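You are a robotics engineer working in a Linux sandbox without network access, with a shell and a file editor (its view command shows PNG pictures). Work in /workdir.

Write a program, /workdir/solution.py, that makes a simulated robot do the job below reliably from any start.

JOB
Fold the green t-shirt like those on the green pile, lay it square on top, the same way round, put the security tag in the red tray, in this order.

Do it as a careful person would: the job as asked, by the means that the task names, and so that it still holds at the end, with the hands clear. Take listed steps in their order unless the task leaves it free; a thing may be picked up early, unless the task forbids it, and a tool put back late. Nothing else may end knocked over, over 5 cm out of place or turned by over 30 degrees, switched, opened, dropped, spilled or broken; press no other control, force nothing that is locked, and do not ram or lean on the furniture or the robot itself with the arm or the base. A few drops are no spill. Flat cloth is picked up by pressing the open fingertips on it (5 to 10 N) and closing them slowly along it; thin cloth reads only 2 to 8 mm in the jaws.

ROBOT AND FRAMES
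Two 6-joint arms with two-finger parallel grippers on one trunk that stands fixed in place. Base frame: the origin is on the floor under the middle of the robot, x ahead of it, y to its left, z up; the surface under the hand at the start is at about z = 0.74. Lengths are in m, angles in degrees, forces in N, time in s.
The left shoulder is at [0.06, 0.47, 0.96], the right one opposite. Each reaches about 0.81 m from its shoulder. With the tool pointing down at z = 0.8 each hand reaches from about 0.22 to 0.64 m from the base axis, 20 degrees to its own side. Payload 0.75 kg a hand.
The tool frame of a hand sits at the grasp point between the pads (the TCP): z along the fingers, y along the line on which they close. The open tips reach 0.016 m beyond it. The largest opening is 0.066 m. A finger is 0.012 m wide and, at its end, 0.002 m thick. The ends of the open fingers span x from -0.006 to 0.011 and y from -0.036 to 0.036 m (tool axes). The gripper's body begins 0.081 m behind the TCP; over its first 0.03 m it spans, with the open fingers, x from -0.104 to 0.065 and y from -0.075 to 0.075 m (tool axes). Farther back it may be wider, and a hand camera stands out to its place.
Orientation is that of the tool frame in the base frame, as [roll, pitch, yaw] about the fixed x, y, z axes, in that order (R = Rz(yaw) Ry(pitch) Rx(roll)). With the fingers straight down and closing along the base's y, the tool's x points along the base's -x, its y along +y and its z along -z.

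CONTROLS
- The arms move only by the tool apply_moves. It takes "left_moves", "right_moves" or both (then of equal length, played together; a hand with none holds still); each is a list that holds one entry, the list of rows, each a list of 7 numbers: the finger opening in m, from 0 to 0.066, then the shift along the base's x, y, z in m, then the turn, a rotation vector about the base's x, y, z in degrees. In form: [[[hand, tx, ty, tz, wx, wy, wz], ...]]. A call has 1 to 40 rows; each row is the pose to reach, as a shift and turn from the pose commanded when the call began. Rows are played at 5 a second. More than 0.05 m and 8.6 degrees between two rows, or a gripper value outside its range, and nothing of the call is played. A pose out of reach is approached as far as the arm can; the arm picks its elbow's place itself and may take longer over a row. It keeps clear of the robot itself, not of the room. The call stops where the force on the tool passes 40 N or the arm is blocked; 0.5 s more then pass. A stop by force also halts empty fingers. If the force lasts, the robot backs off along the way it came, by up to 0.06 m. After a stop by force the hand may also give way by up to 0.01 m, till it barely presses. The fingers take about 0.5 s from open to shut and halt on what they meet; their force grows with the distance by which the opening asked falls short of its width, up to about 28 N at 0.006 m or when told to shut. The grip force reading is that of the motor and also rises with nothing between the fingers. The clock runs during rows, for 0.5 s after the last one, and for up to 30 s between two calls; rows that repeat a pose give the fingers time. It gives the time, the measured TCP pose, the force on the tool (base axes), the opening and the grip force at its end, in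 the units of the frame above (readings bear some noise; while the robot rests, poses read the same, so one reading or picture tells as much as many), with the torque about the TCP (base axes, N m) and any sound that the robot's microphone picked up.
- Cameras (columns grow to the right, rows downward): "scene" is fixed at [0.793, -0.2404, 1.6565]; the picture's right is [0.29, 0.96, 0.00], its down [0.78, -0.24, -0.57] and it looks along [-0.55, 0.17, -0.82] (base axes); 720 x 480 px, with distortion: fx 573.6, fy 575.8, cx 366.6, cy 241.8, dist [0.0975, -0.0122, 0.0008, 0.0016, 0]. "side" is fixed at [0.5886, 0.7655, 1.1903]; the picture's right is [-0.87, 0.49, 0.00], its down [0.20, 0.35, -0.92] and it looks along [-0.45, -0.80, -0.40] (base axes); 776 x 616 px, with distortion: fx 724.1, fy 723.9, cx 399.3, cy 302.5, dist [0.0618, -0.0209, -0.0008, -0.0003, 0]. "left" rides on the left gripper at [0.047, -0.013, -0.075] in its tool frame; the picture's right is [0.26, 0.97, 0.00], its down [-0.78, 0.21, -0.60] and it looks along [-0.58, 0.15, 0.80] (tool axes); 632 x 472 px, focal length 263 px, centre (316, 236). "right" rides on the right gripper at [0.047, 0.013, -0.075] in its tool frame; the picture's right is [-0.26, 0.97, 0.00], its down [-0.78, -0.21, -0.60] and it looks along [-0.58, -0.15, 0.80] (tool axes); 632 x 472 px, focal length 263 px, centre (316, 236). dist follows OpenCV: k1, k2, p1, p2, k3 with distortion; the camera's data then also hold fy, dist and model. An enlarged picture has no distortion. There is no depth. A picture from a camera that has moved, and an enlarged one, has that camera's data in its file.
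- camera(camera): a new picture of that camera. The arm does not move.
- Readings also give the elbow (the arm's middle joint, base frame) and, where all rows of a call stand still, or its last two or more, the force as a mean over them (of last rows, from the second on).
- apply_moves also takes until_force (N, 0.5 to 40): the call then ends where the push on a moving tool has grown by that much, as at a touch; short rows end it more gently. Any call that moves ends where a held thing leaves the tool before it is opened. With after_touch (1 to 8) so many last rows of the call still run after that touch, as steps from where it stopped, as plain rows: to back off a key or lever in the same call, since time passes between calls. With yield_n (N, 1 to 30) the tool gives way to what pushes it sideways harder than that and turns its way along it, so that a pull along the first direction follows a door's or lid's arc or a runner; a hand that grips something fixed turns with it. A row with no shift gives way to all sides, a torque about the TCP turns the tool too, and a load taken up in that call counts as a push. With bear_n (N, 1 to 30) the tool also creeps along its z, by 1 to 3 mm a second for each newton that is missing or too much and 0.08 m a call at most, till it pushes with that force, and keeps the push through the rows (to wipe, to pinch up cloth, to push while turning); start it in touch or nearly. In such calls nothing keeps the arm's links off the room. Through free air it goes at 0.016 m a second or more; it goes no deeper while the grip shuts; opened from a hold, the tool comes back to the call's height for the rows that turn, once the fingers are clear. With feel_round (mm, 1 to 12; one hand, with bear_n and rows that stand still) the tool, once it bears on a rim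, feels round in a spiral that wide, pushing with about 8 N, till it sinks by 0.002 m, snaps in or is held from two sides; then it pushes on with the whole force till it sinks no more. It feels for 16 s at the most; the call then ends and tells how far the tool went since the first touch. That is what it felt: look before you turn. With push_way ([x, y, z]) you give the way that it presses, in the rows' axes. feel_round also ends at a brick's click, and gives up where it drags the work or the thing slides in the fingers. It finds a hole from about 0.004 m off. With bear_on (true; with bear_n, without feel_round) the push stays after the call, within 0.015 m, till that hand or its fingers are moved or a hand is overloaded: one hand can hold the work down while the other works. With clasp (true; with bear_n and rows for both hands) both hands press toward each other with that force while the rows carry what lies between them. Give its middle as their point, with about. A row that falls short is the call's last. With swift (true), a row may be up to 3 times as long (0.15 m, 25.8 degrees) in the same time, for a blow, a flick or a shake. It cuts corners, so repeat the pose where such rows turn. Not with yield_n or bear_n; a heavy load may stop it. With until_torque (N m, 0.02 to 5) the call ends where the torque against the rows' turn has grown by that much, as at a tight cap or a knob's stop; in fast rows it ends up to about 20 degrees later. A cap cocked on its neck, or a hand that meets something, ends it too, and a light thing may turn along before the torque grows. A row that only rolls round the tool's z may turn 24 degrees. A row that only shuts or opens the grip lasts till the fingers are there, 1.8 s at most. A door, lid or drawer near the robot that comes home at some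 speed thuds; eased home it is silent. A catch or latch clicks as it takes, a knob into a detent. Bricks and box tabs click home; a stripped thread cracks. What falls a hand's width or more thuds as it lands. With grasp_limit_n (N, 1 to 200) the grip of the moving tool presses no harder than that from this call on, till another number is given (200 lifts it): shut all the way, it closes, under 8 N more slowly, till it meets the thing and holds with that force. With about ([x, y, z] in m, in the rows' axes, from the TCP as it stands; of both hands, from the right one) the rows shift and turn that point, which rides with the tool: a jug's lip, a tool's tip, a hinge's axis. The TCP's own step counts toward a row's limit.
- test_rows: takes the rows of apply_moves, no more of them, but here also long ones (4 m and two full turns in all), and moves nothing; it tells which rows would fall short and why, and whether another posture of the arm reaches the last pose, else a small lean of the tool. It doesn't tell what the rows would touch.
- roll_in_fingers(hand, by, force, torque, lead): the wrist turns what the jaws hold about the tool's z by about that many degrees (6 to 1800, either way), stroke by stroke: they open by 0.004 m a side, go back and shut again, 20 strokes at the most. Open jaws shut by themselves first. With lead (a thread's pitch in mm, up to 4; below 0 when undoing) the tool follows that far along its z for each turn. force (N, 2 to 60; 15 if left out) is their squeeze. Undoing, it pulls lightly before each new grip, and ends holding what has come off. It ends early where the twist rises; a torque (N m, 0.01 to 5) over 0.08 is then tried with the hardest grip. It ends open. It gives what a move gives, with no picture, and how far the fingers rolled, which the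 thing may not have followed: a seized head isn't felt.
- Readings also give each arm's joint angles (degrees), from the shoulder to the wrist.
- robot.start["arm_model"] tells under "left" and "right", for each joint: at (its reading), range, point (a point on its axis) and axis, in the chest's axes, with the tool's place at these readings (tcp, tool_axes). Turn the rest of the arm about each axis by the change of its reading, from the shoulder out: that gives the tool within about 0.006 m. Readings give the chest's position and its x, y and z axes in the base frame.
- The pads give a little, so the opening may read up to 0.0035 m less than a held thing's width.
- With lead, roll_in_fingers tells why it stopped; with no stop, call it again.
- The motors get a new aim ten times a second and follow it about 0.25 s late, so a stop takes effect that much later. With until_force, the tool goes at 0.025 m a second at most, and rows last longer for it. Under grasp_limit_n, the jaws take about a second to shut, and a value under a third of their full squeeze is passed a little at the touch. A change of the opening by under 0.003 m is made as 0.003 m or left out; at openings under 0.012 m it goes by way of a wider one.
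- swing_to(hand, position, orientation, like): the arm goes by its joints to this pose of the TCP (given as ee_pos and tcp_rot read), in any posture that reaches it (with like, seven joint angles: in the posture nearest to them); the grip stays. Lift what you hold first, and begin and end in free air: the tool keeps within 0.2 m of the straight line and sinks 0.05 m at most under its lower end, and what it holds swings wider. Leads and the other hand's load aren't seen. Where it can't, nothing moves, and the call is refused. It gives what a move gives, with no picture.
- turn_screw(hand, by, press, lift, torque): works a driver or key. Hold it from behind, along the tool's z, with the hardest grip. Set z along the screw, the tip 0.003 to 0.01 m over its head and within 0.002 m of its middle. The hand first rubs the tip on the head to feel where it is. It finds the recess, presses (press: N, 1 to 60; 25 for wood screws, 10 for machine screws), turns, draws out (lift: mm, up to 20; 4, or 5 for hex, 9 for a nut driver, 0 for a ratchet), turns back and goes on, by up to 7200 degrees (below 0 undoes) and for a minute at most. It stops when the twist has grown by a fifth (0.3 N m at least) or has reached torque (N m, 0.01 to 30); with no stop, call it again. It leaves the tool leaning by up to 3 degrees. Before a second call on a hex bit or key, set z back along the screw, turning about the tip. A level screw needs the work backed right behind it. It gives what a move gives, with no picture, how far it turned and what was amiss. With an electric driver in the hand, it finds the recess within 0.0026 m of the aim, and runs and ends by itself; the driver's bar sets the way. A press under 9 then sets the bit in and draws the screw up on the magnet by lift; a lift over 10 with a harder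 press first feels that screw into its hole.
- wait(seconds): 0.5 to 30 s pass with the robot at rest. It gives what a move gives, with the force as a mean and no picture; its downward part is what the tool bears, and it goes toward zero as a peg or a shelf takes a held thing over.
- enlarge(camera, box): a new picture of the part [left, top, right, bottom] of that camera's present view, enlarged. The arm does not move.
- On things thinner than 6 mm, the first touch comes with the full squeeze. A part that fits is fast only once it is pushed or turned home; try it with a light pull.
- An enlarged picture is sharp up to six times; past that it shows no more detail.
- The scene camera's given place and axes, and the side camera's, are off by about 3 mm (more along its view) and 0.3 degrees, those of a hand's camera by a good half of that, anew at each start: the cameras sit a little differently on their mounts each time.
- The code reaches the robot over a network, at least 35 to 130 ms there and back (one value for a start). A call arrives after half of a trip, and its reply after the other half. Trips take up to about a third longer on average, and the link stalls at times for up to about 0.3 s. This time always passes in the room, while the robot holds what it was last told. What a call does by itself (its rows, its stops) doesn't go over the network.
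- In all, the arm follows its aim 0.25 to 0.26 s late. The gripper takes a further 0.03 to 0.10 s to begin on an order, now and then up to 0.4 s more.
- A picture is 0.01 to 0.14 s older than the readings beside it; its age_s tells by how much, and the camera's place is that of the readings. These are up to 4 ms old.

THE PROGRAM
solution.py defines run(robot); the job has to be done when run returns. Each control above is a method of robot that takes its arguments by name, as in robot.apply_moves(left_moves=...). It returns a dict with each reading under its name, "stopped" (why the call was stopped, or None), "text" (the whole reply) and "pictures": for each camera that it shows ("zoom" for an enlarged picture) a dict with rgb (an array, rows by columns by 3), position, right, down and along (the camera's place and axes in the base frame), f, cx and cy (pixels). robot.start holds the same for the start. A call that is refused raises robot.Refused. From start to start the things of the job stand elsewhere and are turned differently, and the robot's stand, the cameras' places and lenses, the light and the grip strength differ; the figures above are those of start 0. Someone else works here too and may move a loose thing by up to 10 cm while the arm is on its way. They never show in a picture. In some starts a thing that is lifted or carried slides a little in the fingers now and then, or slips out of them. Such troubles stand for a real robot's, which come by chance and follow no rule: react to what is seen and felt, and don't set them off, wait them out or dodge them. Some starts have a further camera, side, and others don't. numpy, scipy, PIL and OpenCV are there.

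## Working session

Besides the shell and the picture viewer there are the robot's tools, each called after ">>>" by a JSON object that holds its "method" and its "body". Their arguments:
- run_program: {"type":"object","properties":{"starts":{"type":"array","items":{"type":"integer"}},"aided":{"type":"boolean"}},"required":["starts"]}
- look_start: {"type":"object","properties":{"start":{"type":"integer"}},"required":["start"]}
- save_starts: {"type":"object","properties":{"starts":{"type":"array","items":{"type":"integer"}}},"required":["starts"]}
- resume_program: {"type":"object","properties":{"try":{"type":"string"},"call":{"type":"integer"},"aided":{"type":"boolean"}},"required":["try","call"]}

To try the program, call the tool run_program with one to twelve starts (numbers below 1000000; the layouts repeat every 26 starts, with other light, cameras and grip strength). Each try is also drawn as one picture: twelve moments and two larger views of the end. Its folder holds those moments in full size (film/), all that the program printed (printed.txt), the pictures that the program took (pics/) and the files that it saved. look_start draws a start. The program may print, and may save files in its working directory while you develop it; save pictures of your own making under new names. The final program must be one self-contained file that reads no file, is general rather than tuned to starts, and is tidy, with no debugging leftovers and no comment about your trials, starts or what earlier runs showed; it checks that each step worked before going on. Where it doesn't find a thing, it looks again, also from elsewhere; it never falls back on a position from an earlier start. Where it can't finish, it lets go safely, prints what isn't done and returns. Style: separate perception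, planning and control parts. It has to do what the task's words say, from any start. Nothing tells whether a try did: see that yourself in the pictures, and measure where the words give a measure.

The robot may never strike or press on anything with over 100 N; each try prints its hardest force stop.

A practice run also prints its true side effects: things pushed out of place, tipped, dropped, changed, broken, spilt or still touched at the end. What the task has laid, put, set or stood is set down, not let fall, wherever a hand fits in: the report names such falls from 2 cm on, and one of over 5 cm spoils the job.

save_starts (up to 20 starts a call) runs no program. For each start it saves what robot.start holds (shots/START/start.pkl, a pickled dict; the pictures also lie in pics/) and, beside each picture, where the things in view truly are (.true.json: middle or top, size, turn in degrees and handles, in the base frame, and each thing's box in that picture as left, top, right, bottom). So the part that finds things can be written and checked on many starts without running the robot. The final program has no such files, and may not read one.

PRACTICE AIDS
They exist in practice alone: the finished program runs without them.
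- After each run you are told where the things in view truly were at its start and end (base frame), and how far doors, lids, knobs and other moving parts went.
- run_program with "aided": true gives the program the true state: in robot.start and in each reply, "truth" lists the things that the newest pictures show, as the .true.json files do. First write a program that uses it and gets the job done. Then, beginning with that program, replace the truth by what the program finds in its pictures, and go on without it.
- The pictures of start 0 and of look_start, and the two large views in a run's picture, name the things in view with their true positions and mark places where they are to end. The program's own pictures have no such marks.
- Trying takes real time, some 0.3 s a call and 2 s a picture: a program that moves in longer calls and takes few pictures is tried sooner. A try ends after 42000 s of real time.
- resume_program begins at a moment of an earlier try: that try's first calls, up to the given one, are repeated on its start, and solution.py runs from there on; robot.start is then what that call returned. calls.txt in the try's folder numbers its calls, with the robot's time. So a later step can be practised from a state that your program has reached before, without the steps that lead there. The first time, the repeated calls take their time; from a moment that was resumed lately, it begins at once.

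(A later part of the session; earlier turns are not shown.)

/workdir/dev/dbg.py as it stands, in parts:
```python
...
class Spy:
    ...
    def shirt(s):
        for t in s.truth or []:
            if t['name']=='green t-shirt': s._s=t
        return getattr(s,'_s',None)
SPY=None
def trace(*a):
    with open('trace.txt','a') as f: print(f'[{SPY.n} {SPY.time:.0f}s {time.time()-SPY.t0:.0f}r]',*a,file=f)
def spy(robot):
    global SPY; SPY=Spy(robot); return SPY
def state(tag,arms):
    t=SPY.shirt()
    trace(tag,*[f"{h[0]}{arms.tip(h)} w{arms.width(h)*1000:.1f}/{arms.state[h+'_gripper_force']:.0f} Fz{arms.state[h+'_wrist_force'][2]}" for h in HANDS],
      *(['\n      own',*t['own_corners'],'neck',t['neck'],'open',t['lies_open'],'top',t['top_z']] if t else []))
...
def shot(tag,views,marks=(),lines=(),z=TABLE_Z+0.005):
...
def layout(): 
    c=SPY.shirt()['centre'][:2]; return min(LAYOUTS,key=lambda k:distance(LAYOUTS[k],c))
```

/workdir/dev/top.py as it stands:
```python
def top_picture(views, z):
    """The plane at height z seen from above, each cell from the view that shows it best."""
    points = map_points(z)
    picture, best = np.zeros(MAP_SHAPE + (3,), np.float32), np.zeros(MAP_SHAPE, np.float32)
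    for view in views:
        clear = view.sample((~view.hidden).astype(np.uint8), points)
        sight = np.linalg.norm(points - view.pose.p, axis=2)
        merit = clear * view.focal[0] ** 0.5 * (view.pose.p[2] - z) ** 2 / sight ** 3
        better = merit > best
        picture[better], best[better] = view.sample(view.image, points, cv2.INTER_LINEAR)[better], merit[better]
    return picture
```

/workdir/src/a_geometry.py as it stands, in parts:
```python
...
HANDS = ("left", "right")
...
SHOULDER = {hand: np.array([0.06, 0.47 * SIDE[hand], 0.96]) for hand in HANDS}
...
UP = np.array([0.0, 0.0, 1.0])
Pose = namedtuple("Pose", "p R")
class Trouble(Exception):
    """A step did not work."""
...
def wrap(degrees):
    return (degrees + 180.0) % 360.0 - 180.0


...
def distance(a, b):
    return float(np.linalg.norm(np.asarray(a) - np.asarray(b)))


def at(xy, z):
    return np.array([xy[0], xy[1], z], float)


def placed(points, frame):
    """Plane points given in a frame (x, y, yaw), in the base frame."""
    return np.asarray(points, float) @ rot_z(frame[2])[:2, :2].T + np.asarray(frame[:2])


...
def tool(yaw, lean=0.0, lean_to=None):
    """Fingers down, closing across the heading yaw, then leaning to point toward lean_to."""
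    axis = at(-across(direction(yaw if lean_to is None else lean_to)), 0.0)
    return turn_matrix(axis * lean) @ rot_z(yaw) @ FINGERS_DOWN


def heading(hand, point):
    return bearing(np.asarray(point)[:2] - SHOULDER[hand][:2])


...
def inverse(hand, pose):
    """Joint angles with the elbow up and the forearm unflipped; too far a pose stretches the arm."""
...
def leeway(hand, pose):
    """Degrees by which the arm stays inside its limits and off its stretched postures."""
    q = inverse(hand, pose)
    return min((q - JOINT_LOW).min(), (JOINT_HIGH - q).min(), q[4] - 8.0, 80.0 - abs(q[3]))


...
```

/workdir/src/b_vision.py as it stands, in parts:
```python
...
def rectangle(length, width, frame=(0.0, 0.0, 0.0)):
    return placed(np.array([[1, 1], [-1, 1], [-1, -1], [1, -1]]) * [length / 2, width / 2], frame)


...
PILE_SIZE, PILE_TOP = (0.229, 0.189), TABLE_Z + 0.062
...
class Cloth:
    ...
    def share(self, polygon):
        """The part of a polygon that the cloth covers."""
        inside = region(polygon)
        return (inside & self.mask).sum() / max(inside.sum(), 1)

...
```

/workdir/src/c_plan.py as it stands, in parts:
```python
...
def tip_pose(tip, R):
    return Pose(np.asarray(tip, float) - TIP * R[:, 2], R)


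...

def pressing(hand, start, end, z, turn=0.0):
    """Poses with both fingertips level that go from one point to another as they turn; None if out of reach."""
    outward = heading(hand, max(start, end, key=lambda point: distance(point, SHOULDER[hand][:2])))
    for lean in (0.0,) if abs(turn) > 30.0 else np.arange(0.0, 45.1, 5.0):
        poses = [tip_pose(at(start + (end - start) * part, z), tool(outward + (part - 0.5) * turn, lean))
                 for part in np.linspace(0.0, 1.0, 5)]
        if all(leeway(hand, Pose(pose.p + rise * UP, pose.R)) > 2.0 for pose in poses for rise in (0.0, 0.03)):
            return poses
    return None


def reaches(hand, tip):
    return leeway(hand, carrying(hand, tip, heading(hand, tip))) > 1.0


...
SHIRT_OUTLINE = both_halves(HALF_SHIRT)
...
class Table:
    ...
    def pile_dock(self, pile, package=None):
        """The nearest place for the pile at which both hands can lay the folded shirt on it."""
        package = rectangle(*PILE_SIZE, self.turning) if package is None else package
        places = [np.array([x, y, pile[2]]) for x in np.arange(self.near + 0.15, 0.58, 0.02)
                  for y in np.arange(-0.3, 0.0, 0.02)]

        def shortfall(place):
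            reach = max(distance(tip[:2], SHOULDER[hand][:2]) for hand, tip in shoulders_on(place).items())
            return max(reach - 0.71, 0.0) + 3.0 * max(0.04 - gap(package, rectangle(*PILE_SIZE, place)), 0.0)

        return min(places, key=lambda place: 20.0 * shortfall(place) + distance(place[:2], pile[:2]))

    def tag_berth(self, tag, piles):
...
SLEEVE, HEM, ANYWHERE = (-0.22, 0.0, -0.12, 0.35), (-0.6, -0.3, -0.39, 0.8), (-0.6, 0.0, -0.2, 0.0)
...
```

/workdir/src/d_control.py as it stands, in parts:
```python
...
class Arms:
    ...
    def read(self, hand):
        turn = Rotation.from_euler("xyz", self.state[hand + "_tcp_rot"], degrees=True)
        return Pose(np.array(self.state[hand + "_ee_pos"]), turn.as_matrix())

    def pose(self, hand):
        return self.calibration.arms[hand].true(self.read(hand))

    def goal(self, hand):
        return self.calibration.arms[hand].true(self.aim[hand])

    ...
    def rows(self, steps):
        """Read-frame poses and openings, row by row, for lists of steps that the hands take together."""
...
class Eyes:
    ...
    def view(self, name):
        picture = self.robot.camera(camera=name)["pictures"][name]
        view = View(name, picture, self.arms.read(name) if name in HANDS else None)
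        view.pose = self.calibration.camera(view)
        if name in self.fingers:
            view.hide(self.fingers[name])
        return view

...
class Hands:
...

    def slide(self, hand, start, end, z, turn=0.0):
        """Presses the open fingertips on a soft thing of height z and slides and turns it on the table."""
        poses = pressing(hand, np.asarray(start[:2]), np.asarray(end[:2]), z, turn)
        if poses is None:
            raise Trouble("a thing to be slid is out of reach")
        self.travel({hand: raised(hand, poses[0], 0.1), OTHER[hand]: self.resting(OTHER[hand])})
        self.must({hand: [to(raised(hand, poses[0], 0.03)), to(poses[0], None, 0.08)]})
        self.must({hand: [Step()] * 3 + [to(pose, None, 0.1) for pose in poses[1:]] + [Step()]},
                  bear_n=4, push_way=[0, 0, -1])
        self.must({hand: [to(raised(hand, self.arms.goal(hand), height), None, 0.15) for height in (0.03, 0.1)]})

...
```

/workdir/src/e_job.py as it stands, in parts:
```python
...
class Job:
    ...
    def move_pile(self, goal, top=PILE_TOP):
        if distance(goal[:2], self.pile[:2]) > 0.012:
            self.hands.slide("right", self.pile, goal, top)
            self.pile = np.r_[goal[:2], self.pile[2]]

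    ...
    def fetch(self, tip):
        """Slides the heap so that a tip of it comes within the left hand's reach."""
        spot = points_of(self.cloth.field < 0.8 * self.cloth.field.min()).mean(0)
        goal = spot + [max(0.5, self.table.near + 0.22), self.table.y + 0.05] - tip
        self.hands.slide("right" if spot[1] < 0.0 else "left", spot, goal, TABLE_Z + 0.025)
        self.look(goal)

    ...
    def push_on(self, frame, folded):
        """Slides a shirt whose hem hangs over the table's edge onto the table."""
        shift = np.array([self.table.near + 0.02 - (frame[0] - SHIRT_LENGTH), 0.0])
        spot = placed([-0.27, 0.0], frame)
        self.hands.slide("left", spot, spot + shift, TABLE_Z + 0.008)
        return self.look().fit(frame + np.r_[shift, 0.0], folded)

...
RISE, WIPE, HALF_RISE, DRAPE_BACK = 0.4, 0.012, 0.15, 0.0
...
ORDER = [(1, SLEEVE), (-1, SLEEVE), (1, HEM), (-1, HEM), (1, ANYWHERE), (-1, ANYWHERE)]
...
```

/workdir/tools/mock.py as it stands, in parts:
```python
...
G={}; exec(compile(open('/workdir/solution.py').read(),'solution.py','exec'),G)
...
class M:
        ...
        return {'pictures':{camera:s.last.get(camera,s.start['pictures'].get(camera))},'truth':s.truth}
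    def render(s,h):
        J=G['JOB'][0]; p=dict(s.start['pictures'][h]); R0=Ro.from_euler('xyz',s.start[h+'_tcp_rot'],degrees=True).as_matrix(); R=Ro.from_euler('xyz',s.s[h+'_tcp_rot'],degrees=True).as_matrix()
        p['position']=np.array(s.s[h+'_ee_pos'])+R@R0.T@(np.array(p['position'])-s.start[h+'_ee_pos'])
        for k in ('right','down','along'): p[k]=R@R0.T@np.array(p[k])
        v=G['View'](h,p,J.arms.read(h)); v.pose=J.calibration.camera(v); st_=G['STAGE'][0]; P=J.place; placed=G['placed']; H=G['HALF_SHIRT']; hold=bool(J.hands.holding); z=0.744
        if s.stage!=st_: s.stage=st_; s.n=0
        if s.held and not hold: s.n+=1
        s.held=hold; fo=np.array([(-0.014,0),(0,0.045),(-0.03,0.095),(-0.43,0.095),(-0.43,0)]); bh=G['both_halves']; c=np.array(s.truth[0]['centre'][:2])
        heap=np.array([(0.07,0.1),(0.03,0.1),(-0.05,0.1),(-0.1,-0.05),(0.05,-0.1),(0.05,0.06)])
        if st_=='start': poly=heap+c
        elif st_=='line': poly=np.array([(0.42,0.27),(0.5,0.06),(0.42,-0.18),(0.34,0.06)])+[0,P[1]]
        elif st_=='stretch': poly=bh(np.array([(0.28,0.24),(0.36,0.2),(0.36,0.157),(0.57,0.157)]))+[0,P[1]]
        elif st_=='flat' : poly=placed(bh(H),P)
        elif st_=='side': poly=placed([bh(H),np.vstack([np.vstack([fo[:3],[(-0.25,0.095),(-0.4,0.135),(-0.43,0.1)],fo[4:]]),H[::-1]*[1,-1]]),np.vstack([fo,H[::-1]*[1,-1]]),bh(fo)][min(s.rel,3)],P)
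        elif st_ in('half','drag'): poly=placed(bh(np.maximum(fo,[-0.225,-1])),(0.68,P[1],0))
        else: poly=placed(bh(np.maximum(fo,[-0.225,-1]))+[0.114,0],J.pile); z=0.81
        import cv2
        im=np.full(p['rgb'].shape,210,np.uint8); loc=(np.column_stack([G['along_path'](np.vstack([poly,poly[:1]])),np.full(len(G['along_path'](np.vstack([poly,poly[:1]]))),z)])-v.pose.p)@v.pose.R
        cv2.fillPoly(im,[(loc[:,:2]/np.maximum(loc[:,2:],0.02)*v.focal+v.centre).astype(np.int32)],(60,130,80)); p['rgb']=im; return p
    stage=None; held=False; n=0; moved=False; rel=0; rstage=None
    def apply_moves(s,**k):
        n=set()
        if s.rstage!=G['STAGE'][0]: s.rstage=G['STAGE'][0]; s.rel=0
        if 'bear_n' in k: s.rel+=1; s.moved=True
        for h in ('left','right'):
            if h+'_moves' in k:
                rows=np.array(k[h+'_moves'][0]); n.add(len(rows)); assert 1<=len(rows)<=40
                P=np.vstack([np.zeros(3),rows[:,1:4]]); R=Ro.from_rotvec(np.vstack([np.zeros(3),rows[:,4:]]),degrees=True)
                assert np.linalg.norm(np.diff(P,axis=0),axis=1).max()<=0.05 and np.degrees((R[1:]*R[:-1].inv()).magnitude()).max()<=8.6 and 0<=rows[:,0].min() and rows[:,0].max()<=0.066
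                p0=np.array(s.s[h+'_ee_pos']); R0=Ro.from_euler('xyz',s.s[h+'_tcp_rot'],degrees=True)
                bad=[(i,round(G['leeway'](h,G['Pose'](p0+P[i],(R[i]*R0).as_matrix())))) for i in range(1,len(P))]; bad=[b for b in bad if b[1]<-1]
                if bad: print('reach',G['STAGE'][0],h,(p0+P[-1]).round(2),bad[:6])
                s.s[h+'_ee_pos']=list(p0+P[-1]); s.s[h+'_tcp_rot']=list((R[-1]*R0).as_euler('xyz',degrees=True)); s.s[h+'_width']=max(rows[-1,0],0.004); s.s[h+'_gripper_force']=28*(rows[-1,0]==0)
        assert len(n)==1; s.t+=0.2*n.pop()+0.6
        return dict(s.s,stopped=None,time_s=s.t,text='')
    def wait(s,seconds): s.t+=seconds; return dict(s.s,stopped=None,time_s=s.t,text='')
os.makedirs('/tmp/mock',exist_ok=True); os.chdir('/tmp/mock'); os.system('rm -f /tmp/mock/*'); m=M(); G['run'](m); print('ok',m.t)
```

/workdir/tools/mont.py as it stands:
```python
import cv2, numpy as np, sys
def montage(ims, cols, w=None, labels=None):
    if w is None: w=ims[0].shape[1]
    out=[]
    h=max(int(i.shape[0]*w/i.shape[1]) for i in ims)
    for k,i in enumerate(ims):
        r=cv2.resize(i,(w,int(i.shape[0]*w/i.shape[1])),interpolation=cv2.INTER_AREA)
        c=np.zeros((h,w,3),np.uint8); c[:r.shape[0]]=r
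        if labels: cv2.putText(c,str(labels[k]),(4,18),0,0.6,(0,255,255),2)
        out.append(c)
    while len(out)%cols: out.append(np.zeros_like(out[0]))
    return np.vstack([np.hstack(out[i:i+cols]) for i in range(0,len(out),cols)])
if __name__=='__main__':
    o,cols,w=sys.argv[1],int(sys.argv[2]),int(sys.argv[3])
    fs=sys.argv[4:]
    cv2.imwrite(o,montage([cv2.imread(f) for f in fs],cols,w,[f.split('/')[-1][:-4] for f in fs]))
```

View /workdir/view/a.png

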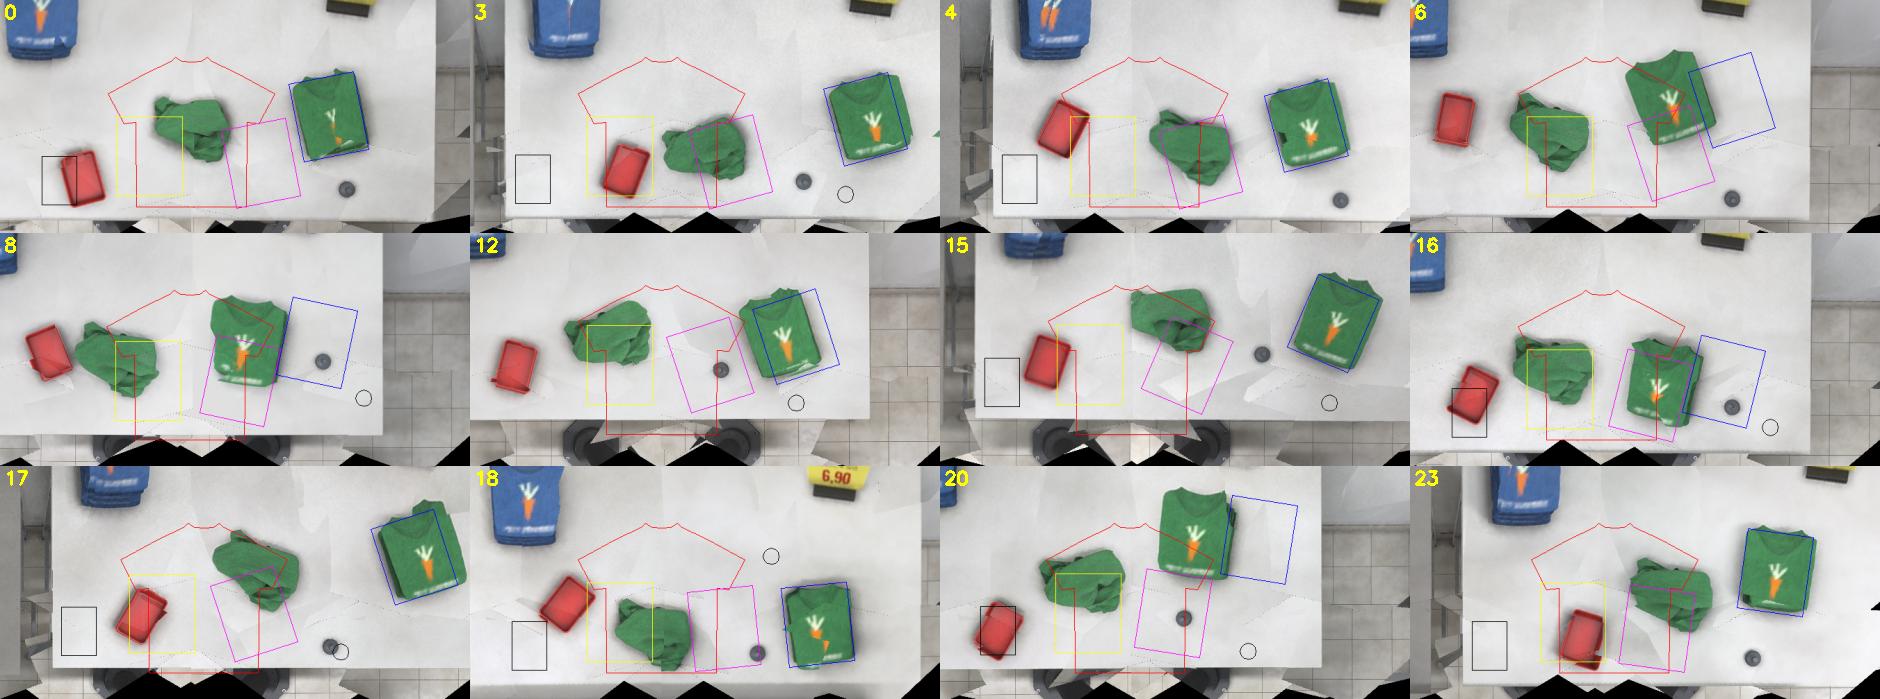

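```bash
cd /workdir && python3 - <<'E'
p='src/c_plan.py'; s=open(p).read()
s=s.replace('''        places = [np.array([x, y, pile[2]]) for x in np.arange(self.near + 0.15, 0.58, 0.02)
                  for y in np.arange(-0.3, 0.0, 0.02)]
''','''        places = [np.array([x, y, pile[2] + turn]) for x in np.arange(max(self.near + 0.15, 0.4), 0.58, 0.02)
                  for y in np.arange(-0.24, -0.03, 0.02) for turn in (0.0, np.clip(5.0 - pile[2], -20.0, 20.0))]
''')
s=s.replace('''        return min(places, key=lambda place: 20.0 * shortfall(place) + distance(place[:2], pile[:2]))''','''        return min(places, key=lambda place: 20.0 * shortfall(place) + distance(place[:2], pile[:2])
                   + abs(place[2] - pile[2]) / 60.0)''')
open(p,'w').write(s)
p='src/e_job.py'; s=open(p).read()
s=s.replace('''            self.hands.slide("right", self.pile, goal, top)
            self.pile = np.r_[goal[:2], self.pile[2]]''','''            self.hands.slide("right", self.pile, goal, top, wrap(goal[2] - self.pile[2]))
            self.pile = goal''')
open(p,'w').write(s)
E
cat > dev/hooks.py <<'E'
import traceback
def _wrap(cls,name,before=None,after=None):
    if not hasattr(cls,name): return
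    f=getattr(cls,name)
    def g(self,*a,**k):
        if before: before(self,*a,**k)
        r=f(self,*a,**k)
        if after: after(self,r,*a,**k)
        return r
    setattr(cls,name,g)
STAGE=['start']
def _stage(n): 
    def b(self,*a,**k): STAGE[0]=n; trace('==',n)
    return b
for _n,_t in (('fetch','fetch'),('stretch','stretch'),('lay_by_hem','flat'),('fold_sides','side'),('fold_half','half'),('turn_round','turn'),('lay_on_pile','drape'),('move_tray','tray'),('move_tag','tag')): _wrap(Job,_n,before=_stage(_t))
def _cl(self,r,views):
    shot(STAGE[0]+('1' if len(views)==1 else ''),views,lines=[r.outline[::3]] if r else []); state('seen',self.arms)
def truths(tag):
    if SPY.truth: trace(tag,[(t['name'][:6],np.round(t['centre'],3).tolist(),t.get('yaw')) for t in SPY.truth if t['name'] in('folded green t-shirt','red tray','security tag')])
_wrap(Job,'cloth_in',after=_cl)
_wrap(Job,'survey',after=lambda s,r: trace('cal',round(s.calibration.error,2),'edges',round(s.table.near,3),round(s.table.left,3),'place',s.table.spread,'pile',s.pile,'tray',s.tray,'tag',s.tag))
_wrap(Hands,'pinch',before=lambda s,p,o: trace('pinch',*[f'{q.hand} {q.spot} {q.yaw:.0f} {q.lean:.0f}' for q in p]),after=lambda s,r,*a: state('pinched '+str(r),s.arms))
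_wrap(Hands,'carry',after=lambda s,r,*a,**k: state('carried',s.arms))
_wrap(Hands,'slide',before=lambda s,*a: trace('slide',*a),after=lambda s,r,*a,**k: state('slid',s.arms))
_wrap(Hands,'grasp',after=lambda s,r,*a,**k: state('grasped',s.arms))
_wrap(Hands,'set_down',after=lambda s,r,*a,**k: state('set',s.arms))
_wrap(Job,'find',after=lambda s,r,k,*a: (trace('found',k,r),truths('  true')))
_wrap(Job,'look_at_pile',after=lambda s,r: (trace('pile',s.pile),truths('  true')))
_wrap(Job,'check_stack',after=lambda s,r:(shot('onpile',r,lines=[rectangle(*PILE_SIZE,s.pile)],z=PILE_TOP+0.02),trace('stackat',s.pile),state('onpile',s.arms),truths('  true'),trace('  shirt',SPY.shirt()),[s.eyes.view(n) for n in s.eyes.fixed]))
_wrap(Job,'hanging',after=lambda s,r:[s.eyes.view(n) for n in s.eyes.fixed])
_wrap(Cloth,'fit',after=lambda s,r,*a,**k: trace('fit',r,'share',round(s.share(placed(SHIRT_OUTLINE,r)),3)))
_wrap(Cloth,'box',after=lambda s,r,*a,**k: trace('box',*r))
_wrap(Cloth,'strip',after=lambda s,r,*a,**k: trace('strip',r[0],np.round(r[1][::2],3)))
_wrap(Cloth,'still_in',after=lambda s,r,*a,**k: r or trace('MOVED?'))
JOB=[None]
_wrap(Job,'__init__',after=lambda s,r,*a: JOB.__setitem__(0,s))
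_run=run
def run(robot):
    robot=spy(robot)
    try: _run(robot)
    except Exception: trace(traceback.format_exc()); print(traceback.format_exc()[-300:])
E
cat > dev/e7.py <<'E'
_L=[(1,SLEEVE),(1,HEM),(-1,SLEEVE),(-1,HEM),(1,ANYWHERE),(-1,ANYWHERE)]
_S=[(1,SLEEVE),(-1,SLEEVE),(1,HEM),(-1,HEM),(1,ANYWHERE),(-1,ANYWHERE)]
_H=[(1,HEM),(1,SLEEVE),(-1,HEM),(-1,SLEEVE),(1,ANYWHERE),(-1,ANYWHERE)]
VAR={0:(_L,0.4,0.15,0.0),14:(_H,0.4,0.15,0.0),7:(_H,0.3,0.12,0.015),22:(_L,0.3,0.12,0.015),16:(_H,0.5,0.17,-0.015),2:(_L,0.5,0.17,-0.015),
 23:(_H,0.4,0.15,0.0),12:(_S,0.4,0.15,0.0),18:(_S,0.4,0.15,0.015),21:(_H,0.4,0.12,0.0),25:(_L,0.4,0.15,0.0),8:(_S,0.4,0.15,0.0)}
def _var(J,r):
    global ORDER,RISE,HALF_RISE,DRAPE_BACK
    lay=layout(); ORDER,RISE,HALF_RISE,DRAPE_BACK=VAR.get(lay,VAR[0]); trace('variant',lay,{id(_L):'L',id(_S):'S',id(_H):'H'}[id(ORDER)],RISE,HALF_RISE,DRAPE_BACK)
_wrap(Job,'survey',after=_var)
E
python3 - <<'E'
p='/workdir/tools/mock.py'; s=open(p).read()
a=s.index("    def render(s,h):"); b=s.index("    stage=None")
s=s[:a]+'''    def render(s,h): return s.start['pictures'][h]
'''+s[b:]
s=s.replace("max(rows[-1,0],0.004)","max(rows[-1,0],0.044 if G['STAGE'][0]=='tag' else 0.004)")
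s=s.replace("os.makedirs(","""Job=G['Job']; placed=G['placed']; bh=G['both_halves']; H=G['HALF_SHIRT']; _ci=Job.cloth_in; CNT={}
def cloth_in(J,views):
    st_=G['STAGE'][0]; P=J.table.spread; n=CNT[st_]=CNT.get(st_,0)+1
    if st_=='start': return _ci(J,views)
    fo=np.array([(-0.014,0),(0,0.045),(-0.03,0.095),(-0.43,0.095),(-0.43,0)]); pk=bh(np.maximum(fo,[-0.225,-1]))+[0.114,0]
    if st_=='fetch': poly=np.array([(0.07,0.1),(0.03,0.1),(-0.05,0.1),(-0.1,-0.05),(0.05,-0.1),(0.05,0.06)])+[0.45,-0.05]
    elif st_ in('stretch','line') and len(views)==1: poly=np.array([(0.48,0.27),(0.56,0.06),(0.42,-0.12),(0.4,0.06)])+[0,P[1]]
    elif st_=='stretch': poly=bh(np.array([(0.62,0.24),(0.54,0.2),(0.54,0.157),(0.33,0.157)]))+[0,P[1]]
    elif st_=='flat': poly=placed(bh(H),P)
    elif st_=='side': poly=placed([np.vstack([np.vstack([fo[:3],[(-0.25,0.095),(-0.43,0.15)],fo[4:]]),H[::-1]*[1,-1]]),np.vstack([fo,H[::-1]*[1,-1]]),bh(fo)][min(n-1,2)],P+[max(0,J.table.near+0.02-P[0]+0.43)*(n>2),0,0])
    elif st_=='half': poly=placed(pk,P-[0.114,0,0])
    else: poly=placed(pk,J.table.turning)
    return G['Cloth'](G['region'](poly),False)
Job.cloth_in=cloth_in; Job.find=lambda J,k,near,v=():near; Job.look_at_pile=lambda J:None; G['Cloth'].still_in=lambda *a:True
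if 'MOCK' in os.environ: exec(os.environ['MOCK'])
os.makedirs(""")
open(p,'w').write(s)
E
cat tools/build.py; python3 tools/build.py dev/top.py dev/dbg.py dev/hooks.py dev/e7.py && for s in 0 12 23; do python3 tools/mock.py $s; done
```

```text
import sys,glob
s=''.join(open(f).read() for f in sorted(glob.glob('/workdir/src/*.py')))
for f in sys.argv[1:]: s+='\n\n'+open(f).read()
open('/workdir/solution.py','w').write(s); compile(s,'solution.py','exec')
Not done: a thing to be slid is out of reach
ok 139.39999999999998
Not done: a thing to be slid is out of reach
ok 148.79999999999995
Not done: a thing to be slid is out of reach
ok 200.20000000000005
```

```bash
cd /workdir && tail -5 /tmp/mock/trace.txt | cut -c1-200; python3 - <<'E'
exec(open('/workdir/tools/lib.py').read())
for p in ((0.4,0.12),(0.4,0.08),(0.47,0.12)):
  for yaw in range(-180,181,30):
    po=tip_pose(at(p,0.752),tool(yaw,0)); print(yaw,round(leeway('left',po)),inverse('left',po).round(),end=' | ')
  print()
E
```

```text
[144 194s 12r] carried l[0.645 0.037 0.765] w4.0/28 Fz0.8 r[ 0.645 -0.11   0.765] w4.0/28 Fz0.2 
      own [0.526, -0.26, 0.742] [0.445, -0.209, 0.741] [0.558, -0.147, 0.741] [0.534, -0.186, 0.776] neck [0.525, -0.176, 0.769] open 0.22 top 0.819
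[151 199s 12r] box [ 0.571 -0.037 -0.   ] [0.222 0.19 ]
[151 199s 12r] == turn
[151 199s 12r] slide left [ 0.571 -0.037 -0.   ] [0.4   0.082 0.   ] 0.752
-180 26 [-46.  42.  84.   0.  54. 134.] | -150 26 [-46.  42.  84.   0.  54. 104.] | -120 26 [-46.  42.  84.   0.  54.  74.] | -90 26 [-46.  42.  84.   0.  54.  44.] | -60 26 [-46.  42.  84.   0.  54.  14.] | -30 26 [-46.  42.  84.   0.  54. -16.] | 0 26 [-46.  42.  84.   0.  54. -46.] | 30 26 [-46.  42.  84.   0.  54. -76.] | 60 26 [ -46.   42.   84.    0.   54. -106.] | 90 26 [ -46.   42.   84.    0.   54. -136.] | 120 4 [ -46.   42.   84.    0.   54. -166.] | 150 6 [-46.  42.  84.   0.  54. 164.] | 180 26 [-46.  42.  84.   0.  54. 134.] | 
-180 21 [-49.  47.  74.   0.  59. 131.] | -150 21 [-49.  47.  74.   0.  59. 101.] | -120 21 [-49.  47.  74.   0.  59.  71.] | -90 21 [-49.  47.  74.   0.  59.  41.] | -60 21 [-49.  47.  74.   0.  59.  11.] | -30 21 [-49.  47.  74.   0.  59. -19.] | 0 21 [-49.  47.  74.   0.  59. -49.] | 30 21 [-49.  47.  74.   0.  59. -79.] | 60 21 [ -49.   47.   74.    0.   59. -109.] | 90 21 [ -49.   47.   74.    0.   59. -139.] | 120 1 [ -49.   47.   74.    0.   59. -169.] | 150 9 [-49.  47.  74.   0.  59. 161.] | 180 21 [-49.  47.  74.   0.  59. 131.] | 
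-180 17 [-40.  51.  66.   0.  63. 140.] | -150 17 [-40.  51.  66.   0.  63. 110.] | -120 17 [-40.  51.  66.   0.  63.  80.] | -90 17 [-40.  51.  66.   0.  63.  50.] | -60 17 [-40.  51.  66.   0.  63.  20.] | -30 17 [-40.  51.  66.   0.  63. -10.] | 0 17 [-40.  51.  66.   0.  63. -40.] | 30 17 [-40.  51.  66.   0.  63. -70.] | 60 17 [ -40.   51.   66.    0.   63. -100.] | 90 17 [ -40.   51.   66.    0.   63. -130.] | 120 10 [ -40.   51.   66.    0.   63. -160.] | 150 0 [-40.  51.  66.   0.  63. 170.] | 180 17 [-40.  51.  66.   0.  63. 140.] | 
```

```bash
cd /workdir && python3 - <<'E'
p='src/c_plan.py'; s=open(p).read()
a=s.index('def pressing('); b=s.index('def reaches(')
s=s[:a]+'''def pressing(start, end, z, turn=0.0):
    """The nearer hand and its poses, fingertips level, that go from one point to another as they turn."""
    strain, hand, outward = min(max((distance(point, SHOULDER[hand][:2]), hand, heading(hand, point)) for point in (start, end))
                                for hand in HANDS)
    poses = []
    for part in np.linspace(0.0, 1.0, 5):
        options = [tip_pose(at(start + (end - start) * part, z), tool(outward + (part - 0.5) * turn, lean))
                   for lean in np.arange(0.0, 45.1, 5.0)]
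        options = [pose for pose in options if min(leeway(hand, pose), leeway(hand, Pose(pose.p + 0.03 * UP, pose.R))) > 2.0]
        if not options:
            raise Trouble("a thing to be slid is out of reach")
        poses.append(options[0])
    return hand, poses


'''+s[b:]
s=s.replace("    strain, hand, outward = min(max","    _, hand, outward = min(max")
open(p,'w').write(s)
p='src/d_control.py'; s=open(p).read()
s=s.replace('def slide(self, hand, start, end, z, turn=0.0):','def slide(self, start, end, z, turn=0.0):')
s=s.replace('''        poses = pressing(hand, np.asarray(start[:2]), np.asarray(end[:2]), z, turn)
        if poses is None:
            raise Trouble("a thing to be slid is out of reach")
''','''        hand, poses = pressing(np.asarray(start[:2]), np.asarray(end[:2]), z, turn)
''')
open(p,'w').write(s)
p='src/e_job.py'; s=open(p).read()
s=s.replace('slide("right", ','slide(').replace('slide("left", ','slide(').replace('slide("right" if spot[1] < 0.0 else "left", ','slide(')
open(p,'w').write(s)
E
python3 tools/build.py dev/top.py dev/dbg.py dev/hooks.py dev/e7.py && for s in 0 12 23 15 8; do python3 tools/mock.py $s; done
```

```text
e "solution.py", line 1570, in truths
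    if SPY.truth: trace(tag,[(t['name'][:6],np.round(t['centre'],3).tolist(),t.get('yaw')) for t in SPY.truth if t['name'] in('folded green t-shirt','red tray','security tag')])
                                                     ~^^^^^^^^^^
KeyError: 'centre'

ok 204.8
e "solution.py", line 1570, in truths
    if SPY.truth: trace(tag,[(t['name'][:6],np.round(t['centre'],3).tolist(),t.get('yaw')) for t in SPY.truth if t['name'] in('folded green t-shirt','red tray','security tag')])
                                                     ~^^^^^^^^^^
KeyError: 'centre'

ok 212.99999999999997
e "solution.py", line 1570, in truths
    if SPY.truth: trace(tag,[(t['name'][:6],np.round(t['centre'],3).tolist(),t.get('yaw')) for t in SPY.truth if t['name'] in('folded green t-shirt','red tray','security tag')])
                                                     ~^^^^^^^^^^
KeyError: 'centre'

ok 265.60000000000014
e "solution.py", line 1570, in truths
    if SPY.truth: trace(tag,[(t['name'][:6],np.round(t['centre'],3).tolist(),t.get('yaw')) for t in SPY.truth if t['name'] in('folded green t-shirt','red tray','security tag')])
                                                     ~^^^^^^^^^^
KeyError: 'centre'

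ok 261.40000000000003
e "solution.py", line 1570, in truths
    if SPY.truth: trace(tag,[(t['name'][:6],np.round(t['centre'],3).tolist(),t.get('yaw')) for t in SPY.truth if t['name'] in('folded green t-shirt','red tray','security tag')])
                                                     ~^^^^^^^^^^
KeyError: 'centre'

ok 214.40000000000003
```

```bash
cd /workdir && sed -i "s/for t in SPY.truth if t\['name'\] in(/for t in SPY.truth if 'centre' in t and t['name'] in(/" dev/hooks.py && python3 tools/build.py dev/top.py dev/dbg.py dev/hooks.py dev/e7.py && for s in 0 12 23 15 8 18; do python3 tools/mock.py $s; done
```

```text
ok 258.4
ok 258.0
ok 323.19999999999993
ok 318.9999999999999
ok 259.8
reach drape left [ 0.48 -0.09  0.93] [(3, -3)]
ok 271.8
```

>>> {"method": "run_program", "body": {"starts": [0,14,7,22,16,2,23,12,18,21,25,8], "aided": true}}

```text
start 0: the program ran to its end; ended at 187 s after 110 calls; force stops 0; side effects: none; picture: runs/011_start0/film.png
truly, at the start (base frame, m): green t-shirt middle [0.485, 0.009, 0.768], its own corners (two of the hem, then the upper outer ends) [[0.538, -0.048, 0.742], [0.448, -0.013, 0.741], [0.547, 0.069, 0.741], [0.531, 0.026, 0.777]], the middle of its top edge [0.521, 0.035, 0.769], 22% lying open; security tag middle [0.309, -0.448, 0.751], turned 12.0 degrees; red tray top [0.339, 0.314, 0.744], turned 105.0 degrees; red tray middle [0.339, 0.314, 0.755], turned -75.0 degrees; folded green t-shirt middle [0.516, -0.397, 0.792], turned -78.0 degrees
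truly, at the end (base frame, m): green t-shirt middle [0.473, 0.024, 0.749], its own corners (two of the hem, then the upper outer ends) [[0.27, -0.043, 0.751], [0.272, 0.0, 0.748], [0.596, 0.023, 0.753], [0.565, -0.002, 0.748]], the middle of its top edge [0.667, 0.038, 0.742], 49% lying open; security tag middle [0.309, -0.448, 0.751], turned 12.0 degrees; red tray top [0.33, 0.381, 0.744], turned 90.0 degrees; folded green t-shirt middle [0.516, -0.397, 0.792], turned -78.0 degrees; folded green t-shirt middle [0.523, -0.399, 0.771], turned -77.0 degrees
Not done: the shirt is out of reach

start 14: the program ran to its end; ended at 279 s after 156 calls; force stops 0; side effects: none; picture: runs/011_start14/film.png
truly, at the start (base frame, m): green t-shirt middle [0.418, -0.068, 0.768], its own corners (two of the hem, then the upper outer ends) [[0.484, -0.108, 0.742], [0.389, -0.098, 0.741], [0.462, 0.008, 0.741], [0.458, -0.038, 0.776]], the middle of its top edge [0.446, -0.033, 0.769], 22% lying open; security tag middle [0.351, -0.372, 0.751], turned -168.0 degrees; red tray top [0.377, 0.199, 0.744], turned 127.0 degrees; red tray middle [0.377, 0.199, 0.755], turned -53.0 degrees; folded green t-shirt middle [0.541, -0.498, 0.792], turned -79.0 degrees; folded green t-shirt middle [0.547, -0.499, 0.771], turned -78.0 degrees; folded green t-shirt middle [0.552, -0.492, 0.75], turned -80.0 degrees
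truly, at the end (base frame, m): green t-shirt middle [0.48, -0.025, 0.749], its own corners (two of the hem, then the upper outer ends) [[0.305, -0.035, 0.751], [0.287, 0.032, 0.751], [0.514, -0.074, 0.775], [0.558, -0.136, 0.742]], the middle of its top edge [0.674, 0.003, 0.741], 53% lying open; security tag middle [0.284, -0.425, 0.751], turned -96.0 degrees; red tray top [0.328, 0.378, 0.744], turned 90.0 degrees
Not done: the shirt is out of reach

start 7: the program ran to its end; ended at 200 s after 122 calls; force stops 0; side effects: none; picture: runs/011_start7/film.png
truly, at the start (base frame, m): green t-shirt middle [0.425, -0.086, 0.768], its own corners (two of the hem, then the upper outer ends) [[0.463, -0.154, 0.742], [0.385, -0.098, 0.741], [0.501, -0.042, 0.741], [0.475, -0.08, 0.776]], the middle of its top edge [0.467, -0.069, 0.769], 22% lying open; security tag middle [0.281, -0.292, 0.751], turned 52.0 degrees; red tray top [0.403, 0.283, 0.744], turned 98.0 degrees; red tray middle [0.403, 0.283, 0.755], turned -82.0 degrees; folded green t-shirt middle [0.5, -0.465, 0.792], turned -74.0 degrees; folded green t-shirt middle [0.506, -0.469, 0.771], turned -73.0 degrees; folded green t-shirt middle [0.51, -0.46, 0.75], turned -75.0 degrees
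truly, at the end (base frame, m): green t-shirt middle [0.451, -0.01, 0.748], its own corners (two of the hem, then the upper outer ends) [[0.253, -0.017, 0.755], [0.242, 0.014, 0.761], [0.514, -0.034, 0.755], [0.556, -0.073, 0.754]], the middle of its top edge [0.649, -0.012, 0.742], 51% lying open; security tag middle [0.297, -0.443, 0.751], turned 53.0 degrees; red tray top [0.342, 0.372, 0.744], turned 90.0 degrees
Not done: the shirt is out of reach

start 22: the program ran to its end; ended at 177 s after 102 calls; force stops 0; side effects: none; picture: runs/011_start22/film.png
truly, at the start (base frame, m): green t-shirt middle [0.429, -0.072, 0.768], its own corners (two of the hem, then the upper outer ends) [[0.497, -0.11, 0.742], [0.401, -0.103, 0.741], [0.471, 0.005, 0.741], [0.469, -0.041, 0.776]], the middle of its top edge [0.456, -0.036, 0.769], 22% lying open; security tag middle [0.399, -0.483, 0.751], turned 101.0 degrees; red tray top [0.499, 0.248, 0.744], turned 73.0 degrees; folded green t-shirt middle [0.583, -0.388, 0.792], turned -95.0 degrees; folded green t-shirt middle [0.586, -0.398, 0.771], turned -94.0 degrees; folded green t-shirt middle [0.592, -0.395, 0.75], turned -97.0 degrees; red tray middle [0.499, 0.248, 0.755], turned -107.0 degrees
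truly, at the end (base frame, m): green t-shirt middle [0.475, -0.008, 0.748], its own corners (two of the hem, then the upper outer ends) [[0.252, -0.07, 0.755], [0.269, 0.017, 0.761], [0.582, -0.015, 0.754], [0.586, -0.053, 0.752]], the middle of its top edge [0.668, -0.002, 0.742], 52% lying open; security tag middle [0.399, -0.483, 0.751], turned 101.0 degrees; red tray top [0.335, 0.379, 0.744], turned 89.0 degrees; folded green t-shirt middle [0.583, -0.388, 0.792], turned -95.0 degrees
Not done: the shirt is out of reach

start 16: the program ran to its end; ended at 256 s after 148 calls; force stops 0; side effects: gt pile was pushed out of place; picture: runs/011_start16/film.png
truly, at the start (base frame, m): green t-shirt middle [0.461, 0.154, 0.768], its own corners (two of the hem, then the upper outer ends) [[0.509, 0.093, 0.742], [0.423, 0.135, 0.741], [0.528, 0.209, 0.741], [0.509, 0.167, 0.777]], the middle of its top edge [0.499, 0.176, 0.769], 22% lying open; security tag middle [0.35, -0.375, 0.751], turned 173.0 degrees; red tray top [0.382, 0.363, 0.744], turned 63.0 degrees; red tray middle [0.382, 0.363, 0.755], turned -117.0 degrees; folded green t-shirt middle [0.422, -0.182, 0.792], turned -101.0 degrees; folded green t-shirt middle [0.424, -0.197, 0.771], turned -100.0 degrees; folded green t-shirt middle [0.43, -0.19, 0.75], turned -103.0 degrees
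truly, at the end (base frame, m): green t-shirt middle [0.464, -0.008, 0.749], its own corners (two of the hem, then the upper outer ends) [[0.259, -0.011, 0.756], [0.257, 0.011, 0.754], [0.523, -0.069, 0.752], [0.571, -0.058, 0.758]], the middle of its top edge [0.655, -0.025, 0.742], 47% lying open; security tag middle [0.355, -0.506, 0.751], turned 147.0 degrees; red tray top [0.357, 0.38, 0.744], turned 90.0 degrees; folded green t-shirt middle [0.423, -0.34, 0.792], turned -103.0 degrees; folded green t-shirt middle [0.424, -0.353, 0.771], turned -102.0 degrees; folded green t-shirt middle [0.43, -0.347, 0.75], turned -105.0 degrees
Not done: the shirt is out of reach

start 2: the program ran to its end; ended at 235 s after 146 calls; force stops 0; side effects: none; picture: runs/011_start2/film.png
truly, at the start (base frame, m): green t-shirt middle [0.466, -0.165, 0.768], its own corners (two of the hem, then the upper outer ends) [[0.532, -0.205, 0.742], [0.437, -0.196, 0.741], [0.51, -0.089, 0.741], [0.506, -0.135, 0.776]], the middle of its top edge [0.494, -0.13, 0.769], 22% lying open; security tag middle [0.322, -0.432, 0.751], turned 81.0 degrees; red tray top [0.49, 0.141, 0.744], turned 120.0 degrees; red tray middle [0.49, 0.141, 0.755], turned -60.0 degrees; folded green t-shirt middle [0.567, -0.529, 0.792], turned -106.0 degrees; folded green t-shirt middle [0.567, -0.541, 0.771], turned -105.0 degrees; folded green t-shirt middle [0.574, -0.535, 0.75], turned -107.0 degrees
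truly, at the end (base frame, m): green t-shirt middle [0.493, -0.018, 0.75], its own corners (two of the hem, then the upper outer ends) [[0.293, -0.03, 0.747], [0.291, -0.001, 0.761], [0.587, -0.071, 0.756], [0.573, -0.021, 0.771]], the middle of its top edge [0.68, -0.033, 0.743], 46% lying open; security tag middle [0.322, -0.432, 0.751], turned 81.0 degrees; red tray top [0.376, 0.322, 0.744], turned 90.0 degrees
Not done: the shirt is out of reach

start 23: the program ran to its end; ended at 220 s after 126 calls; force stops 0; side effects: none; picture: runs/011_start23/film.png
truly, at the start (base frame, m): green t-shirt middle [0.485, -0.194, 0.768], its own corners (two of the hem, then the upper outer ends) [[0.526, -0.26, 0.742], [0.445, -0.209, 0.741], [0.558, -0.147, 0.741], [0.534, -0.186, 0.776]], the middle of its top edge [0.525, -0.176, 0.769], 22% lying open; security tag middle [0.296, -0.434, 0.751], turned 156.0 degrees; red tray top [0.353, 0.057, 0.744], turned 73.0 degrees; red tray middle [0.353, 0.057, 0.755], turned -107.0 degrees; folded green t-shirt middle [0.541, -0.501, 0.792], turned -98.0 degrees; folded green t-shirt middle [0.543, -0.513, 0.771], turned -97.0 degrees; folded green t-shirt middle [0.549, -0.51, 0.75], turned -100.0 degrees
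truly, at the end (base frame, m): green t-shirt middle [0.463, -0.017, 0.75], its own corners (two of the hem, then the upper outer ends) [[0.267, -0.04, 0.759], [0.267, -0.033, 0.756], [0.576, 0.02, 0.745], [0.583, -0.073, 0.757]], the middle of its top edge [0.652, -0.038, 0.744], 47% lying open; security tag middle [0.296, -0.434, 0.751], turned 156.0 degrees; red tray top [0.336, 0.318, 0.744], turned 90.0 degrees
Not done: the shirt is out of reach

start 12: the program ran to its end; ended at 329 s after 194 calls; force stops 0; side effects: gt pile was pushed out of place; picture: runs/011_start12/film.png
truly, at the start (base frame, m): green t-shirt middle [0.549, 0.164, 0.768], its own corners (two of the hem, then the upper outer ends) [[0.62, 0.132, 0.742], [0.524, 0.13, 0.741], [0.584, 0.244, 0.741], [0.586, 0.198, 0.776]], the middle of its top edge [0.573, 0.202, 0.769], 22% lying open; security tag middle [0.458, -0.169, 0.751], turned 29.0 degrees; red tray top [0.464, 0.42, 0.744], turned 76.0 degrees; red tray middle [0.464, 0.42, 0.755], turned -104.0 degrees; folded green t-shirt middle [0.554, -0.339, 0.792], turned -72.0 degrees; folded green t-shirt middle [0.56, -0.345, 0.771], turned -71.0 degrees; folded green t-shirt middle [0.563, -0.335, 0.75], turned -74.0 degrees
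truly, at the end (base frame, m): green t-shirt middle [0.481, 0.132, 0.753], its own corners (two of the hem, then the upper outer ends) [[0.356, 0.124, 0.753], [0.418, 0.013, 0.745], [0.475, 0.157, 0.746], [0.452, 0.176, 0.757]], the middle of its top edge [0.374, 0.108, 0.744], 28% lying open; security tag middle [0.364, -0.406, 0.751], turned 2.0 degrees; red tray top [0.464, 0.42, 0.744], turned 76.0 degrees; folded green t-shirt middle [0.482, -0.168, 0.792], turned -75.0 degrees; folded green t-shirt middle [0.488, -0.173, 0.771], turned -74.0 degrees
Not done: the shirt is out of reach

start 18: the program ran to its end; ended at 197 s after 118 calls; force stops 0; side effects: none; picture: runs/011_start18/film.png
truly, at the start (base frame, m): green t-shirt middle [0.373, 0.032, 0.768], its own corners (two of the hem, then the upper outer ends) [[0.418, -0.032, 0.742], [0.334, 0.016, 0.741], [0.444, 0.083, 0.741], [0.422, 0.043, 0.777]], the middle of its top edge [0.413, 0.053, 0.769], 22% lying open; security tag middle [0.314, -0.277, 0.751], turned 151.0 degrees; red tray top [0.454, 0.27, 0.744], turned 51.0 degrees; red tray middle [0.454, 0.27, 0.755], turned -129.0 degrees; folded green t-shirt middle [0.395, -0.454, 0.792], turned -84.0 degrees; folded green t-shirt middle [0.401, -0.455, 0.771], turned -83.0 degrees; folded green t-shirt middle [0.406, -0.45, 0.75], turned -85.0 degrees
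truly, at the end (base frame, m): green t-shirt middle [0.472, -0.003, 0.748], its own corners (two of the hem, then the upper outer ends) [[0.272, -0.046, 0.759], [0.273, 0.018, 0.754], [0.57, -0.029, 0.755], [0.579, -0.07, 0.756]], the middle of its top edge [0.663, 0.002, 0.742], 52% lying open; security tag middle [0.594, -0.334, 0.751], turned 74.0 degrees; red tray top [0.365, 0.379, 0.744], turned 90.0 degrees
Not done: the shirt is out of reach

start 21: the program ran to its end; ended at 209 s after 122 calls; force stops 0; side effects: none; picture: runs/011_start21/film.png
truly, at the start (base frame, m): green t-shirt middle [0.495, 0.029, 0.768], its own corners (two of the hem, then the upper outer ends) [[0.561, -0.012, 0.742], [0.465, -0.001, 0.741], [0.541, 0.103, 0.741], [0.536, 0.058, 0.777]], the middle of its top edge [0.524, 0.063, 0.769], 22% lying open; security tag middle [0.343, -0.251, 0.751], turned -153.0 degrees; red tray top [0.335, 0.282, 0.744], turned 106.0 degrees; red tray middle [0.335, 0.282, 0.755], turned -74.0 degrees; folded green t-shirt middle [0.557, -0.39, 0.792], turned -115.0 degrees
truly, at the end (base frame, m): green t-shirt middle [0.457, 0.014, 0.749], its own corners (two of the hem, then the upper outer ends) [[0.25, -0.018, 0.758], [0.248, 0.014, 0.755], [0.584, 0.046, 0.751], [0.568, -0.052, 0.766]], the middle of its top edge [0.645, 0.006, 0.742], 50% lying open; security tag middle [0.28, -0.374, 0.751], turned -100.0 degrees; red tray top [0.332, 0.377, 0.744], turned 90.0 degrees; folded green t-shirt middle [0.557, -0.39, 0.792], turned -115.0 degrees
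Not done: the shirt is out of reach

start 25: the program ran to its end; ended at 212 s after 122 calls; force stops 0; side effects: none; picture: runs/011_start25/film.png
truly, at the start (base frame, m): green t-shirt middle [0.445, 0.061, 0.768], its own corners (two of the hem, then the upper outer ends) [[0.504, 0.011, 0.742], [0.411, 0.036, 0.741], [0.5, 0.129, 0.741], [0.489, 0.084, 0.776]], the middle of its top edge [0.478, 0.091, 0.769], 22% lying open; security tag middle [0.318, -0.341, 0.751], turned 46.0 degrees; red tray top [0.385, 0.256, 0.744], turned 126.0 degrees; red tray middle [0.385, 0.256, 0.755], turned -54.0 degrees; folded green t-shirt middle [0.524, -0.429, 0.792], turned -118.0 degrees; folded green t-shirt middle [0.522, -0.432, 0.771], turned -116.0 degrees; folded green t-shirt middle [0.529, -0.429, 0.75], turned -119.0 degrees
truly, at the end (base frame, m): green t-shirt middle [0.474, -0.005, 0.749], its own corners (two of the hem, then the upper outer ends) [[0.273, -0.055, 0.757], [0.287, 0.017, 0.753], [0.568, -0.047, 0.753], [0.582, -0.041, 0.767]], the middle of its top edge [0.667, -0.002, 0.742], 51% lying open; security tag middle [0.295, -0.43, 0.751], turned 46.0 degrees; red tray top [0.322, 0.379, 0.744], turned 91.0 degrees
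Not done: the shirt is out of reach

start 8: the program ran to its end; ended at 266 s after 151 calls; force stops 0; side effects: gt pile was pushed out of place; picture: runs/011_start8/film.png
truly, at the start (base frame, m): green t-shirt middle [0.489, 0.224, 0.768], its own corners (two of the hem, then the upper outer ends) [[0.527, 0.156, 0.742], [0.449, 0.212, 0.741], [0.565, 0.268, 0.741], [0.539, 0.23, 0.776]], the middle of its top edge [0.531, 0.24, 0.769], 22% lying open; security tag middle [0.478, -0.378, 0.751], turned -50.0 degrees; red tray top [0.498, 0.406, 0.744], turned 112.0 degrees; folded green t-shirt middle [0.531, -0.17, 0.792], turned -99.0 degrees; folded green t-shirt middle [0.533, -0.183, 0.771], turned -98.0 degrees; folded green t-shirt middle [0.539, -0.179, 0.75], turned -100.0 degrees; red tray middle [0.498, 0.406, 0.755], turned -68.0 degrees
truly, at the end (base frame, m): green t-shirt middle [0.493, 0.023, 0.75], its own corners (two of the hem, then the upper outer ends) [[0.308, 0.008, 0.757], [0.302, 0.069, 0.753], [0.621, 0.06, 0.748], [0.571, -0.02, 0.767]], the middle of its top edge [0.675, 0.013, 0.743], 49% lying open; security tag middle [0.379, -0.497, 0.751], turned -67.0 degrees; red tray top [0.498, 0.406, 0.744], turned 112.0 degrees; folded green t-shirt middle [0.531, -0.347, 0.792], turned -101.0 degrees; folded green t-shirt middle [0.532, -0.362, 0.771], turned -100.0 degrees
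Not done: the shirt is out of reach
```

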